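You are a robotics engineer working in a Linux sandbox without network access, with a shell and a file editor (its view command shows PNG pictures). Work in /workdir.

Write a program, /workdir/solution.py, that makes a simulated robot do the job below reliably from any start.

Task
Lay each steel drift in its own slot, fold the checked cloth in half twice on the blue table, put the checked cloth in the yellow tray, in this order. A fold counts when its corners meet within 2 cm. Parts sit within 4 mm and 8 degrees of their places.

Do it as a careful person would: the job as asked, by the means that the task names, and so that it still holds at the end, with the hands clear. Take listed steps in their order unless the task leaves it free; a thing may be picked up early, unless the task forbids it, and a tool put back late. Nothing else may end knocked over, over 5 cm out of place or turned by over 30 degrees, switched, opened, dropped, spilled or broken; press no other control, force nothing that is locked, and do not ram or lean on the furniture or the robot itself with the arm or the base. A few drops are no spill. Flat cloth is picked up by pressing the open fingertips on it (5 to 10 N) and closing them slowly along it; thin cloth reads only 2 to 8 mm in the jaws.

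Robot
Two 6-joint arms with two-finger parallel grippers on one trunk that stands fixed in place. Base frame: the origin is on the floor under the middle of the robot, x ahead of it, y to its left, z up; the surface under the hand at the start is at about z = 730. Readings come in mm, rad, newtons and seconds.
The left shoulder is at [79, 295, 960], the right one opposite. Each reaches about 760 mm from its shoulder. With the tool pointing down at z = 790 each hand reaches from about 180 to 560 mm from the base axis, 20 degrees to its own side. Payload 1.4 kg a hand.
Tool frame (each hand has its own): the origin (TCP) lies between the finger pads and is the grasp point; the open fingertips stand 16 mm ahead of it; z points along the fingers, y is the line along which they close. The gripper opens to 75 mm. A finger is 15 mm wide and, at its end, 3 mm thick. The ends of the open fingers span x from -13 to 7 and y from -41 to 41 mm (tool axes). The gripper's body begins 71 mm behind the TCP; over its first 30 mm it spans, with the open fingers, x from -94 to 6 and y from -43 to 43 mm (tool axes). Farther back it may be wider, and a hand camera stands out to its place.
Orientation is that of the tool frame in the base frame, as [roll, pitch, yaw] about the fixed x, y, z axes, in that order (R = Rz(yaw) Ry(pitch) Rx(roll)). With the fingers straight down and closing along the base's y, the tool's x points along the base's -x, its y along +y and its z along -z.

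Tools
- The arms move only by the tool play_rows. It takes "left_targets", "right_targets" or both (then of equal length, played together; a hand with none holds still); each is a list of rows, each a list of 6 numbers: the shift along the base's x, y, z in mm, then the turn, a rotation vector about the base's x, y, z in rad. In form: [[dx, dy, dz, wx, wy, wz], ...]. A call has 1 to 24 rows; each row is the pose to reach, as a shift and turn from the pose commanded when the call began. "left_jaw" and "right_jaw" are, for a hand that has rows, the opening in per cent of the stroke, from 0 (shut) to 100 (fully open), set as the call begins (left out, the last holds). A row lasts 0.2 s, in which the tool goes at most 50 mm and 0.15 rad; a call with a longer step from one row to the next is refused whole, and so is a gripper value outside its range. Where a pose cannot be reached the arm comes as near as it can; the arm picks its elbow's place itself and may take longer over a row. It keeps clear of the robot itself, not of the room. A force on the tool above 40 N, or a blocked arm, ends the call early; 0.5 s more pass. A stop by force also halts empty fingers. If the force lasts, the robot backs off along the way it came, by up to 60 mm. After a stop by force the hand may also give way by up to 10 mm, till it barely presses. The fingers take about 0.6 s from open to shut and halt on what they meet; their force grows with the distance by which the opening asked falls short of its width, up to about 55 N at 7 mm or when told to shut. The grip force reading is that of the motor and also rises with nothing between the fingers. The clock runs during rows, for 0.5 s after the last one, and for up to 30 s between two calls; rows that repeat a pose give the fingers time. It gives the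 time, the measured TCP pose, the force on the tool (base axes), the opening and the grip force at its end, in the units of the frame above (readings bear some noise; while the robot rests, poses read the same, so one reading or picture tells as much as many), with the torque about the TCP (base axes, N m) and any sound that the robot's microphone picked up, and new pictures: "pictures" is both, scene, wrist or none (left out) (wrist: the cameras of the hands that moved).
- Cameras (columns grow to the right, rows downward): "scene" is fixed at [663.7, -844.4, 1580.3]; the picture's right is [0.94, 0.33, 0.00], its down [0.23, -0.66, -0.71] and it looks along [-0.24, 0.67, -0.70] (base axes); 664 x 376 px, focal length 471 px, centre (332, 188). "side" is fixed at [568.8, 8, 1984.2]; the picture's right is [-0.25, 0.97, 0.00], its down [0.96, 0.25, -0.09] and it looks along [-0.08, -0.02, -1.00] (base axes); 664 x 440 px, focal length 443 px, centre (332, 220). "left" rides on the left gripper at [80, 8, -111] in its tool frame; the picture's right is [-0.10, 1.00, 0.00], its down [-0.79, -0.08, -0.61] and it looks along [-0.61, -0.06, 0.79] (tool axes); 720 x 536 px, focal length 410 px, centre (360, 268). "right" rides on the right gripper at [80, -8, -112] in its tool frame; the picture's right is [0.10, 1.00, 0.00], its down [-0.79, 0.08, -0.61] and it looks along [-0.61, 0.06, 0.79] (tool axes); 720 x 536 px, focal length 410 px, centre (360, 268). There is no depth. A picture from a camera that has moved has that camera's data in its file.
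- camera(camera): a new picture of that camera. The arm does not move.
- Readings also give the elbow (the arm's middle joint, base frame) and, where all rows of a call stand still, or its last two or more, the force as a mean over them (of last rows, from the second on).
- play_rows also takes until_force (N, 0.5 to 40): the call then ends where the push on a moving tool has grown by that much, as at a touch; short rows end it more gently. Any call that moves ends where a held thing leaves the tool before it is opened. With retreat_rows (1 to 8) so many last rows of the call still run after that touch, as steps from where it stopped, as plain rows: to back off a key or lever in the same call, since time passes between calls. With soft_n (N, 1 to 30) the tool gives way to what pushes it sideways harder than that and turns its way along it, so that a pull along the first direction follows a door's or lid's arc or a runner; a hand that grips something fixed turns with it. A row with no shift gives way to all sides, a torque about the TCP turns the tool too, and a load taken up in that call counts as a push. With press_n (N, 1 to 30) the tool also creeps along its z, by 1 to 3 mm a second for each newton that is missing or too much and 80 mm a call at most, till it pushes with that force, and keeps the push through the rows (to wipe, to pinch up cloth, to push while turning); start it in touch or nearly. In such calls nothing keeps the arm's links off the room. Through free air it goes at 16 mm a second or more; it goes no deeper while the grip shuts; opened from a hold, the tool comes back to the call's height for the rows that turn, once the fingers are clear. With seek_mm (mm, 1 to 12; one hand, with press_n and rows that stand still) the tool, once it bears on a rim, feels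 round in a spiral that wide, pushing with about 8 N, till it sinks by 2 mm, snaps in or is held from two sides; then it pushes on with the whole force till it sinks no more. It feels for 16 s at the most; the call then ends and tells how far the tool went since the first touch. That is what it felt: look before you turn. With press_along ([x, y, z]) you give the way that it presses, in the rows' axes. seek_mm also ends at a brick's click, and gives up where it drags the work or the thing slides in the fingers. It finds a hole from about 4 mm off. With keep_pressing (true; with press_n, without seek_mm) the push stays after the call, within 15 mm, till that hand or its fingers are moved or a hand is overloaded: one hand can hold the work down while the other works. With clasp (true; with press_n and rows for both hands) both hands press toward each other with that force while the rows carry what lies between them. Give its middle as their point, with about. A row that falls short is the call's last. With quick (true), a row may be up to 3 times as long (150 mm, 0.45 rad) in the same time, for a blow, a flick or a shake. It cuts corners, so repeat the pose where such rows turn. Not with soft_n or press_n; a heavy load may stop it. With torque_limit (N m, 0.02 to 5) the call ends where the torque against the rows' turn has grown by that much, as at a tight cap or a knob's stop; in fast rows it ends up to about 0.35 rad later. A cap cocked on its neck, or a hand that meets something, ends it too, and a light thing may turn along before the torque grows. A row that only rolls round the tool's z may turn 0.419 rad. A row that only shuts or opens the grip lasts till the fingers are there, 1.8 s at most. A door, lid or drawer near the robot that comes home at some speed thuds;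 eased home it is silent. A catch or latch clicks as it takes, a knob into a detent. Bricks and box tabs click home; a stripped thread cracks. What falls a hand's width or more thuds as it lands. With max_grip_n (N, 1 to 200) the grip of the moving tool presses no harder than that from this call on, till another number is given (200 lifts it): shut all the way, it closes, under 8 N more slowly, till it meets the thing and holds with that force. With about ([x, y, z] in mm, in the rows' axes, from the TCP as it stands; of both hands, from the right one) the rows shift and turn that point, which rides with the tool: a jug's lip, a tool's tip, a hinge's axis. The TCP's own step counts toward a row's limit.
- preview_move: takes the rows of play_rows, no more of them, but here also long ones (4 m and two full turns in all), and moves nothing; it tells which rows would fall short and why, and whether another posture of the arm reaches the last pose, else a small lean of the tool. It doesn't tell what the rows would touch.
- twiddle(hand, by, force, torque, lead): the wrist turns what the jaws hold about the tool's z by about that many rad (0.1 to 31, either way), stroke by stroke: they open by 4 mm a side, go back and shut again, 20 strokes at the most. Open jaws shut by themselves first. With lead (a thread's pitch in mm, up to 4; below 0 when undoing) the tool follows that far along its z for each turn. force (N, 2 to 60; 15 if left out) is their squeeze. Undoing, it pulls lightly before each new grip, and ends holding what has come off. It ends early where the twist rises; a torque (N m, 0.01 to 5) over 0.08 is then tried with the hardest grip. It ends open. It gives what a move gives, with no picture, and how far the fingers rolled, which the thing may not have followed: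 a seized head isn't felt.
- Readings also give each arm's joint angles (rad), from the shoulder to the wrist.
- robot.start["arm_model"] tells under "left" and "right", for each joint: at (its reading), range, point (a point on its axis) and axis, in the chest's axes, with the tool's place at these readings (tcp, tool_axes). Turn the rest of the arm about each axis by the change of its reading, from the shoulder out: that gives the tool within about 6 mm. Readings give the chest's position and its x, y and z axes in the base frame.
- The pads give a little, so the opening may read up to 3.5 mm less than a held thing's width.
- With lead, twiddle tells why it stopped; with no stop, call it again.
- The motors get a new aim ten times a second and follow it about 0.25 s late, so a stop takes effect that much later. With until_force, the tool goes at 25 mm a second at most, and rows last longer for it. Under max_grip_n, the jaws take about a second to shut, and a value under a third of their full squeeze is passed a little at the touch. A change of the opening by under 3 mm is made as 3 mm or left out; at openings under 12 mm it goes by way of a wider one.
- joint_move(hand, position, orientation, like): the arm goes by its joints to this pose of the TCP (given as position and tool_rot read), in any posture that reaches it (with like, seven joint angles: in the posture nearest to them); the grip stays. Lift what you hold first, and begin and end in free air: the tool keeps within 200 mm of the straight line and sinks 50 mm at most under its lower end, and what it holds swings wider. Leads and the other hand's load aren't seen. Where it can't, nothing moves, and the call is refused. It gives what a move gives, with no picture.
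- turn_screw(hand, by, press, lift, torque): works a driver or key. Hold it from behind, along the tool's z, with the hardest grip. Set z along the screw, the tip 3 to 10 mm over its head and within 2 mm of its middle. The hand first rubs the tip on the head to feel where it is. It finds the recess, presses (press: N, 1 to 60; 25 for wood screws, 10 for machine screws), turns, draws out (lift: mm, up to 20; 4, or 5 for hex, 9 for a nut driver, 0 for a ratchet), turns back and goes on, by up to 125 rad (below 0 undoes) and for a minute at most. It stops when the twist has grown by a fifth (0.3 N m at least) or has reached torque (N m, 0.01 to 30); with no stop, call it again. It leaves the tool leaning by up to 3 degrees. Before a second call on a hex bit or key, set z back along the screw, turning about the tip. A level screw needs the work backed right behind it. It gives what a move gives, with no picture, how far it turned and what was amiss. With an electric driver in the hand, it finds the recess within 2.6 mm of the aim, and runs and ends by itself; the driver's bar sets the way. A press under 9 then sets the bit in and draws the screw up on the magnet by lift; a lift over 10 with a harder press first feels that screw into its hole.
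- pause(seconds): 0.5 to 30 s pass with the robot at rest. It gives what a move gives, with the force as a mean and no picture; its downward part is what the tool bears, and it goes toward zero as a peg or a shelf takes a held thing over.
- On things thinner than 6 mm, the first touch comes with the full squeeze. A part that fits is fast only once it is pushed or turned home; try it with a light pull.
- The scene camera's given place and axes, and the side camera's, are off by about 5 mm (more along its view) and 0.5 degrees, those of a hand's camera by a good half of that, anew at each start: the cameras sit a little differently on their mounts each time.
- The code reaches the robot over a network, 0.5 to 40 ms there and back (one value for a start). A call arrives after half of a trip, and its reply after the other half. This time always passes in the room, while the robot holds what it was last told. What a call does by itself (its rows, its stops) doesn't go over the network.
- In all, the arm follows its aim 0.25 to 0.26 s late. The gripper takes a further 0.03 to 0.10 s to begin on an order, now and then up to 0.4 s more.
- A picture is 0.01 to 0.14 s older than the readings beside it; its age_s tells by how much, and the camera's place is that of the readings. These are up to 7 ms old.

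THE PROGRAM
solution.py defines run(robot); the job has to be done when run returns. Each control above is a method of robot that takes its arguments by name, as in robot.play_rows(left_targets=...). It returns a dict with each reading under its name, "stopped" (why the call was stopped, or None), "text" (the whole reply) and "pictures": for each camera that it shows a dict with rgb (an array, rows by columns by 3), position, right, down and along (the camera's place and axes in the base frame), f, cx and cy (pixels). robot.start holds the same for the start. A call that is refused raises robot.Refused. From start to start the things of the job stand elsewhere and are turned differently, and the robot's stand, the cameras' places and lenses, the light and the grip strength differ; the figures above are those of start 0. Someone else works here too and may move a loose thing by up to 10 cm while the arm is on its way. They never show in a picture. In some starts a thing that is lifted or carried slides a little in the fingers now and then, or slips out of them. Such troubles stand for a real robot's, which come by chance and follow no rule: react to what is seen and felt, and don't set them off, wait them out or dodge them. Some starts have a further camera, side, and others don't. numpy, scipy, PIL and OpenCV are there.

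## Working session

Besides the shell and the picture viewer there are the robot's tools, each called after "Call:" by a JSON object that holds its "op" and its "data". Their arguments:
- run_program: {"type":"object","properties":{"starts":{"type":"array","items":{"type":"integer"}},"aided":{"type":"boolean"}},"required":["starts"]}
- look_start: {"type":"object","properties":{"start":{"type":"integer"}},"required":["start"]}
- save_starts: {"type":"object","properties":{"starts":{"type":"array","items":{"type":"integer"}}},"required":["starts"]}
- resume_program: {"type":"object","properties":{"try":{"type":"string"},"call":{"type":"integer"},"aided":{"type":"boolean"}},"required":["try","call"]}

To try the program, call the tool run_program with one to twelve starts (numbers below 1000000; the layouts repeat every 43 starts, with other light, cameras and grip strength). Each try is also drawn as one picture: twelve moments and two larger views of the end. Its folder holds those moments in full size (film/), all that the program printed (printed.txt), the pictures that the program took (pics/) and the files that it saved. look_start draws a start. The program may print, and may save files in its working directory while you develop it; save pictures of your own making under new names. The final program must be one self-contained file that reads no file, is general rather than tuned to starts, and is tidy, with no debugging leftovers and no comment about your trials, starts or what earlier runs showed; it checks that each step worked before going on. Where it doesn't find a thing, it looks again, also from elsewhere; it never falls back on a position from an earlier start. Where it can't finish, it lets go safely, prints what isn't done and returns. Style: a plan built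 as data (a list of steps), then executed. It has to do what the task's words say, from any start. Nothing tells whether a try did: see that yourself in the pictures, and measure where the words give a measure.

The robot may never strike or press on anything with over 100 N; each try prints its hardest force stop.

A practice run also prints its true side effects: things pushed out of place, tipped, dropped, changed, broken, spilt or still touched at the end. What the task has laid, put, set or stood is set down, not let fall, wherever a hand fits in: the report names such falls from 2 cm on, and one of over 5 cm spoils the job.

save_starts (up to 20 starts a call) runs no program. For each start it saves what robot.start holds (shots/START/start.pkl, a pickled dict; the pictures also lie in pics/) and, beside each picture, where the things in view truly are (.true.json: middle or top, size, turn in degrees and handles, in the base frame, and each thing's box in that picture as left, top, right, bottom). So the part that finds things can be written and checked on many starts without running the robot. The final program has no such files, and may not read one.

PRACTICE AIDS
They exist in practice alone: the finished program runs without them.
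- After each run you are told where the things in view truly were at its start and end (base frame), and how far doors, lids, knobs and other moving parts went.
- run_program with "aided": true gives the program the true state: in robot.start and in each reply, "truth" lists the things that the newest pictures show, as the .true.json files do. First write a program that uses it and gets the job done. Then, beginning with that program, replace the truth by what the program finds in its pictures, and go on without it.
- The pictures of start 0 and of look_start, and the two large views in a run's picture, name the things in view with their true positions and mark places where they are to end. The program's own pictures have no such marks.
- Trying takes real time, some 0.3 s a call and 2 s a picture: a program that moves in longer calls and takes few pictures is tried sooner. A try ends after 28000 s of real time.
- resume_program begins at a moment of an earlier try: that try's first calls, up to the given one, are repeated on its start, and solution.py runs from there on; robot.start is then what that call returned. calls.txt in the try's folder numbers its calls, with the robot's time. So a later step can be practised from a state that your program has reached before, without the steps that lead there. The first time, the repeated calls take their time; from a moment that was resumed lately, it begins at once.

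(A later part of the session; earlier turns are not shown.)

Call:
{"op": "run_program", "data": {"starts": [1205,1210,1219,1226,1231,1242]}}

```text
start 1205: the program ran to its end; ended at 477 s after 259 calls; force stops 0; side effects: none; picture: runs/144_start1205/film.png
truly, at the start (base frame, mm): long drift middle [380.0, 444.0, 738.0], turned -85.0 degrees; medium drift middle [303.0, 175.0, 738.0], turned 106.0 degrees; short drift middle [384.0, 268.0, 738.0], turned -103.0 degrees; stubby drift middle [452.0, 263.0, 738.0], turned 90.0 degrees; tiny drift middle [380.0, 159.0, 738.0], turned 161.0 degrees; checked cloth middle [485.0, -35.0, 731.0], its own corners [[312.0, 103.0, 731.0], [350.0, -210.0, 731.0], [662.0, -173.0, 731.0], [625.0, 141.0, 731.0]], 100% lying open; blue table top [545.0, 35.0, 730.0], turned -90.0 degrees; yellow tray top [429.0, -353.0, 734.0], turned -86.0 degrees; yellow tray middle [429.0, -353.0, 745.0], turned -86.0 degrees
truly, at the end (base frame, mm): long drift middle [579.0, 385.0, 754.0], turned 180.0 degrees; medium drift middle [579.0, 337.0, 754.0], turned 180.0 degrees; short drift middle [579.0, 289.0, 754.0], turned 0.0 degrees; stubby drift middle [579.0, 242.0, 754.0], turned 0.0 degrees; tiny drift middle [579.0, 194.0, 754.0], turned 179.0 degrees; checked cloth middle [438.0, -353.0, 738.0], its own corners [[510.0, -279.0, 736.0], [515.0, -277.0, 741.0], [516.0, -280.0, 741.0], [512.0, -282.0, 735.0]], 28% lying open; blue table top [545.0, 35.0, 730.0], turned -90.0 degrees; yellow tray top [429.0, -353.0, 734.0], turned -86.0 degrees; yellow tray middle [429.0, -353.0, 745.0], turned -86.0 degrees
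truly, parts that move: top tool chest drawer slides from 0 (shut) to 375 (open) mm: 0 at the start, 0 to 0 on the way, 0 at the end
The drifts lie in their slots, and the folded cloth lies in the tray.

start 1210: the program ran to its end; ended at 499 s after 265 calls; force stops 0; side effects: none; picture: runs/144_start1210/film.png
truly, at the start (base frame, mm): long drift middle [272.0, 142.0, 738.0], turned 101.0 degrees; medium drift middle [303.0, 372.0, 738.0], turned 98.0 degrees; short drift middle [369.0, 146.0, 738.0], turned 103.0 degrees; stubby drift middle [476.0, 326.0, 738.0], turned -89.0 degrees; tiny drift middle [366.0, 306.0, 738.0], turned 103.0 degrees; checked cloth middle [485.0, -85.0, 731.0], its own corners [[312.0, 53.0, 731.0], [350.0, -260.0, 731.0], [662.0, -223.0, 731.0], [624.0, 91.0, 731.0]], 100% lying open; blue table top [545.0, -15.0, 730.0], turned -90.0 degrees; yellow tray top [534.0, -403.0, 734.0], turned -94.0 degrees
truly, at the end (base frame, mm): long drift middle [579.0, 336.0, 754.0], turned -180.0 degrees; medium drift middle [579.0, 287.0, 754.0], turned 0.0 degrees; short drift middle [579.0, 240.0, 754.0], turned 179.0 degrees; stubby drift middle [579.0, 192.0, 754.0], turned 0.0 degrees; tiny drift middle [579.0, 144.0, 754.0], turned 0.0 degrees; checked cloth middle [535.0, -410.0, 738.0], its own corners [[612.0, -342.0, 736.0], [615.0, -340.0, 743.0], [617.0, -342.0, 745.0], [615.0, -345.0, 735.0]], 27% lying open; blue table top [545.0, -15.0, 730.0], turned -90.0 degrees; yellow tray top [534.0, -403.0, 734.0], turned -94.0 degrees; yellow tray middle [534.0, -403.0, 745.0], turned -94.0 degrees
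truly, parts that move: second tool chest drawer slides from 0 (shut) to 375 (open) mm: 0 at the start, 0 to 0 on the way, 0 at the end; third tool chest drawer slides from 0 (shut) to 375 (open) mm: 0 at the start, 0 to 0 on the way, 0 at the end; top tool chest drawer slides from 0 (shut) to 375 (open) mm: 0 at the start, 0 to 0 on the way, 0 at the end
The drifts lie in their slots, and the folded cloth lies in the tray.

start 1219: the program ran to its end; ended at 490 s after 261 calls; force stops 0; side effects: none; picture: runs/144_start1219/film.png
truly, at the start (base frame, mm): long drift middle [309.0, 207.0, 738.0], turned -90.0 degrees; medium drift middle [432.0, 151.0, 738.0], turned 84.0 degrees; short drift middle [485.0, 90.0, 738.0], turned -90.0 degrees; stubby drift middle [552.0, 370.0, 738.0], turned -169.0 degrees; tiny drift middle [386.0, 50.0, 738.0], turned -167.0 degrees; checked cloth middle [574.0, -138.0, 731.0], its own corners [[404.0, 4.0, 731.0], [435.0, -310.0, 731.0], [747.0, -280.0, 731.0], [718.0, 34.0, 731.0]], 100% lying open; blue table top [595.0, -65.0, 730.0], turned -90.0 degrees; yellow tray top [439.0, -448.0, 734.0], turned -93.0 degrees; yellow tray middle [439.0, -448.0, 745.0], turned -93.0 degrees
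truly, at the end (base frame, mm): long drift middle [629.0, 286.0, 754.0], turned 0.0 degrees; medium drift middle [629.0, 238.0, 754.0], turned 0.0 degrees; short drift middle [629.0, 190.0, 754.0], turned 0.0 degrees; stubby drift middle [629.0, 142.0, 754.0], turned -179.0 degrees; tiny drift middle [629.0, 94.0, 754.0], turned 179.0 degrees; checked cloth middle [441.0, -445.0, 738.0], its own corners [[517.0, -377.0, 736.0], [520.0, -372.0, 739.0], [521.0, -375.0, 739.0], [520.0, -381.0, 735.0]], 27% lying open; blue table top [595.0, -65.0, 730.0], turned -90.0 degrees; yellow tray top [439.0, -448.0, 734.0], turned -93.0 degrees; yellow tray middle [439.0, -448.0, 745.0], turned -93.0 degrees; door middle [-149.0, 472.0, 999.0], turned to 0.0 degrees (shut 0.0, open 100.0)
truly, parts that move: door turns from 0 (shut) to 100 (open) degrees: 0 at the start, 0 to 0 on the way, 0 at the end
The drifts lie in their slots, and the folded cloth lies in the tray.

start 1226: the program ran to its end; ended at 475 s after 266 calls; force stops 0; side effects: none; picture: runs/144_start1226/film.png
truly, at the start (base frame, mm): long drift middle [355.0, 220.0, 738.0], turned -90.0 degrees; medium drift middle [304.0, 134.0, 738.0], turned 89.0 degrees; short drift middle [409.0, 214.0, 738.0], turned -91.0 degrees; stubby drift middle [424.0, 353.0, 738.0], turned 10.0 degrees; tiny drift middle [411.0, 115.0, 738.0], turned -172.0 degrees; checked cloth middle [485.0, -85.0, 731.0], its own corners [[312.0, 53.0, 731.0], [350.0, -260.0, 731.0], [662.0, -223.0, 731.0], [624.0, 91.0, 731.0]], 100% lying open; blue table top [545.0, -15.0, 730.0], turned -90.0 degrees; yellow tray top [464.0, -406.0, 734.0], turned -90.0 degrees
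truly, at the end (base frame, mm): long drift middle [579.0, 336.0, 754.0], turned 0.0 degrees; medium drift middle [579.0, 288.0, 754.0], turned -180.0 degrees; short drift middle [579.0, 241.0, 754.0], turned 0.0 degrees; stubby drift middle [579.0, 192.0, 754.0], turned 0.0 degrees; tiny drift middle [580.0, 145.0, 754.0], turned 178.0 degrees; checked cloth middle [464.0, -403.0, 738.0], its own corners [[535.0, -329.0, 736.0], [537.0, -324.0, 741.0], [540.0, -327.0, 742.0], [539.0, -333.0, 735.0]], 27% lying open; blue table top [545.0, -15.0, 730.0], turned -90.0 degrees; yellow tray top [464.0, -406.0, 734.0], turned -90.0 degrees; yellow tray middle [464.0, -406.0, 745.0], turned -90.0 degrees
truly, parts that move: second tool chest drawer slides from 0 (shut) to 375 (open) mm: 0 at the start, 0 to 0 on the way, 0 at the end; third tool chest drawer slides from 0 (shut) to 375 (open) mm: 0 at the start, 0 to 0 on the way, 0 at the end; top tool chest drawer slides from 0 (shut) to 375 (open) mm: 0 at the start, 0 to 0 on the way, 0 at the end
The drifts lie in their slots, and the folded cloth lies in the tray.

start 1231: the program ran to its end; ended at 550 s after 307 calls; force stops 0; side effects: none; picture: runs/144_start1231/film.png
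truly, at the start (base frame, mm): long drift middle [310.0, 280.0, 738.0], turned -90.0 degrees; medium drift middle [254.0, 292.0, 738.0], turned -103.0 degrees; short drift middle [398.0, 389.0, 738.0], turned -84.0 degrees; stubby drift middle [393.0, 242.0, 738.0], turned -107.0 degrees; tiny drift middle [330.0, 140.0, 738.0], turned -30.0 degrees; checked cloth middle [435.0, -35.0, 731.0], its own corners [[262.0, 103.0, 731.0], [300.0, -210.0, 731.0], [612.0, -173.0, 731.0], [575.0, 141.0, 731.0]], 100% lying open; blue table top [495.0, 35.0, 730.0], turned -90.0 degrees; yellow tray top [396.0, -344.0, 734.0], turned -92.0 degrees; yellow tray middle [396.0, -344.0, 745.0], turned -92.0 degrees
truly, at the end (base frame, mm): long drift middle [529.0, 385.0, 754.0], turned 0.0 degrees; medium drift middle [529.0, 337.0, 754.0], turned -1.0 degrees; short drift middle [529.0, 290.0, 754.0], turned 0.0 degrees; stubby drift middle [529.0, 243.0, 754.0], turned 0.0 degrees; tiny drift middle [529.0, 195.0, 754.0], turned 0.0 degrees; checked cloth middle [404.0, -344.0, 738.0], its own corners [[479.0, -275.0, 736.0], [481.0, -270.0, 739.0], [482.0, -271.0, 740.0], [482.0, -278.0, 735.0]], 27% lying open; blue table top [495.0, 35.0, 730.0], turned -90.0 degrees; yellow tray top [396.0, -344.0, 734.0], turned -92.0 degrees; yellow tray middle [396.0, -344.0, 745.0], turned -92.0 degrees
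The drifts lie in their slots, and the folded cloth lies in the tray.

start 1242: the program ran to its end; ended at 693 s after 412 calls; force stops 0; side effects: none; picture: runs/144_start1242/film.png
truly, at the start (base frame, mm): long drift middle [354.0, 254.0, 738.0], turned -88.0 degrees; medium drift middle [426.0, 498.0, 738.0], turned -178.0 degrees; short drift middle [290.0, 276.0, 738.0], turned 89.0 degrees; stubby drift middle [410.0, 327.0, 738.0], turned 91.0 degrees; tiny drift middle [465.0, 287.0, 738.0], turned 38.0 degrees; checked cloth middle [470.0, 20.0, 731.0], its own corners [[296.0, 158.0, 731.0], [335.0, -156.0, 731.0], [647.0, -118.0, 731.0], [609.0, 196.0, 731.0]], 100% lying open; blue table top [545.0, 85.0, 730.0], turned -90.0 degrees; yellow tray top [444.0, -292.0, 734.0], turned -89.0 degrees; yellow tray middle [444.0, -292.0, 745.0], turned -89.0 degrees
truly, at the end (base frame, mm): long drift middle [579.0, 435.0, 754.0], turned 0.0 degrees; medium drift middle [579.0, 387.0, 754.0], turned -180.0 degrees; short drift middle [579.0, 340.0, 754.0], turned 0.0 degrees; stubby drift middle [579.0, 290.0, 754.0], turned -2.0 degrees; tiny drift middle [579.0, 243.0, 754.0], turned 0.0 degrees; checked cloth middle [437.0, -300.0, 739.0], its own corners [[503.0, -222.0, 736.0], [502.0, -215.0, 742.0], [505.0, -219.0, 742.0], [506.0, -224.0, 735.0]], 27% lying open; blue table top [545.0, 85.0, 730.0], turned -90.0 degrees; yellow tray top [444.0, -292.0, 734.0], turned -89.0 degrees; yellow tray middle [444.0, -292.0, 745.0], turned -89.0 degrees
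The drifts lie in their slots, and the folded cloth lies in the tray.
```

```bash
cd /workdir && cmp solution.py dev/final_v7.py && grep -cE 'dbg|truth|open\(' solution.py; wc -l solution.py
```

```text
0
1929 solution.py
```

```bash
cd /workdir && cmp solution.py dev/final_v7.py && echo same && python3 -m py_compile solution.py && echo compiles
```

```text
same
compiles
```

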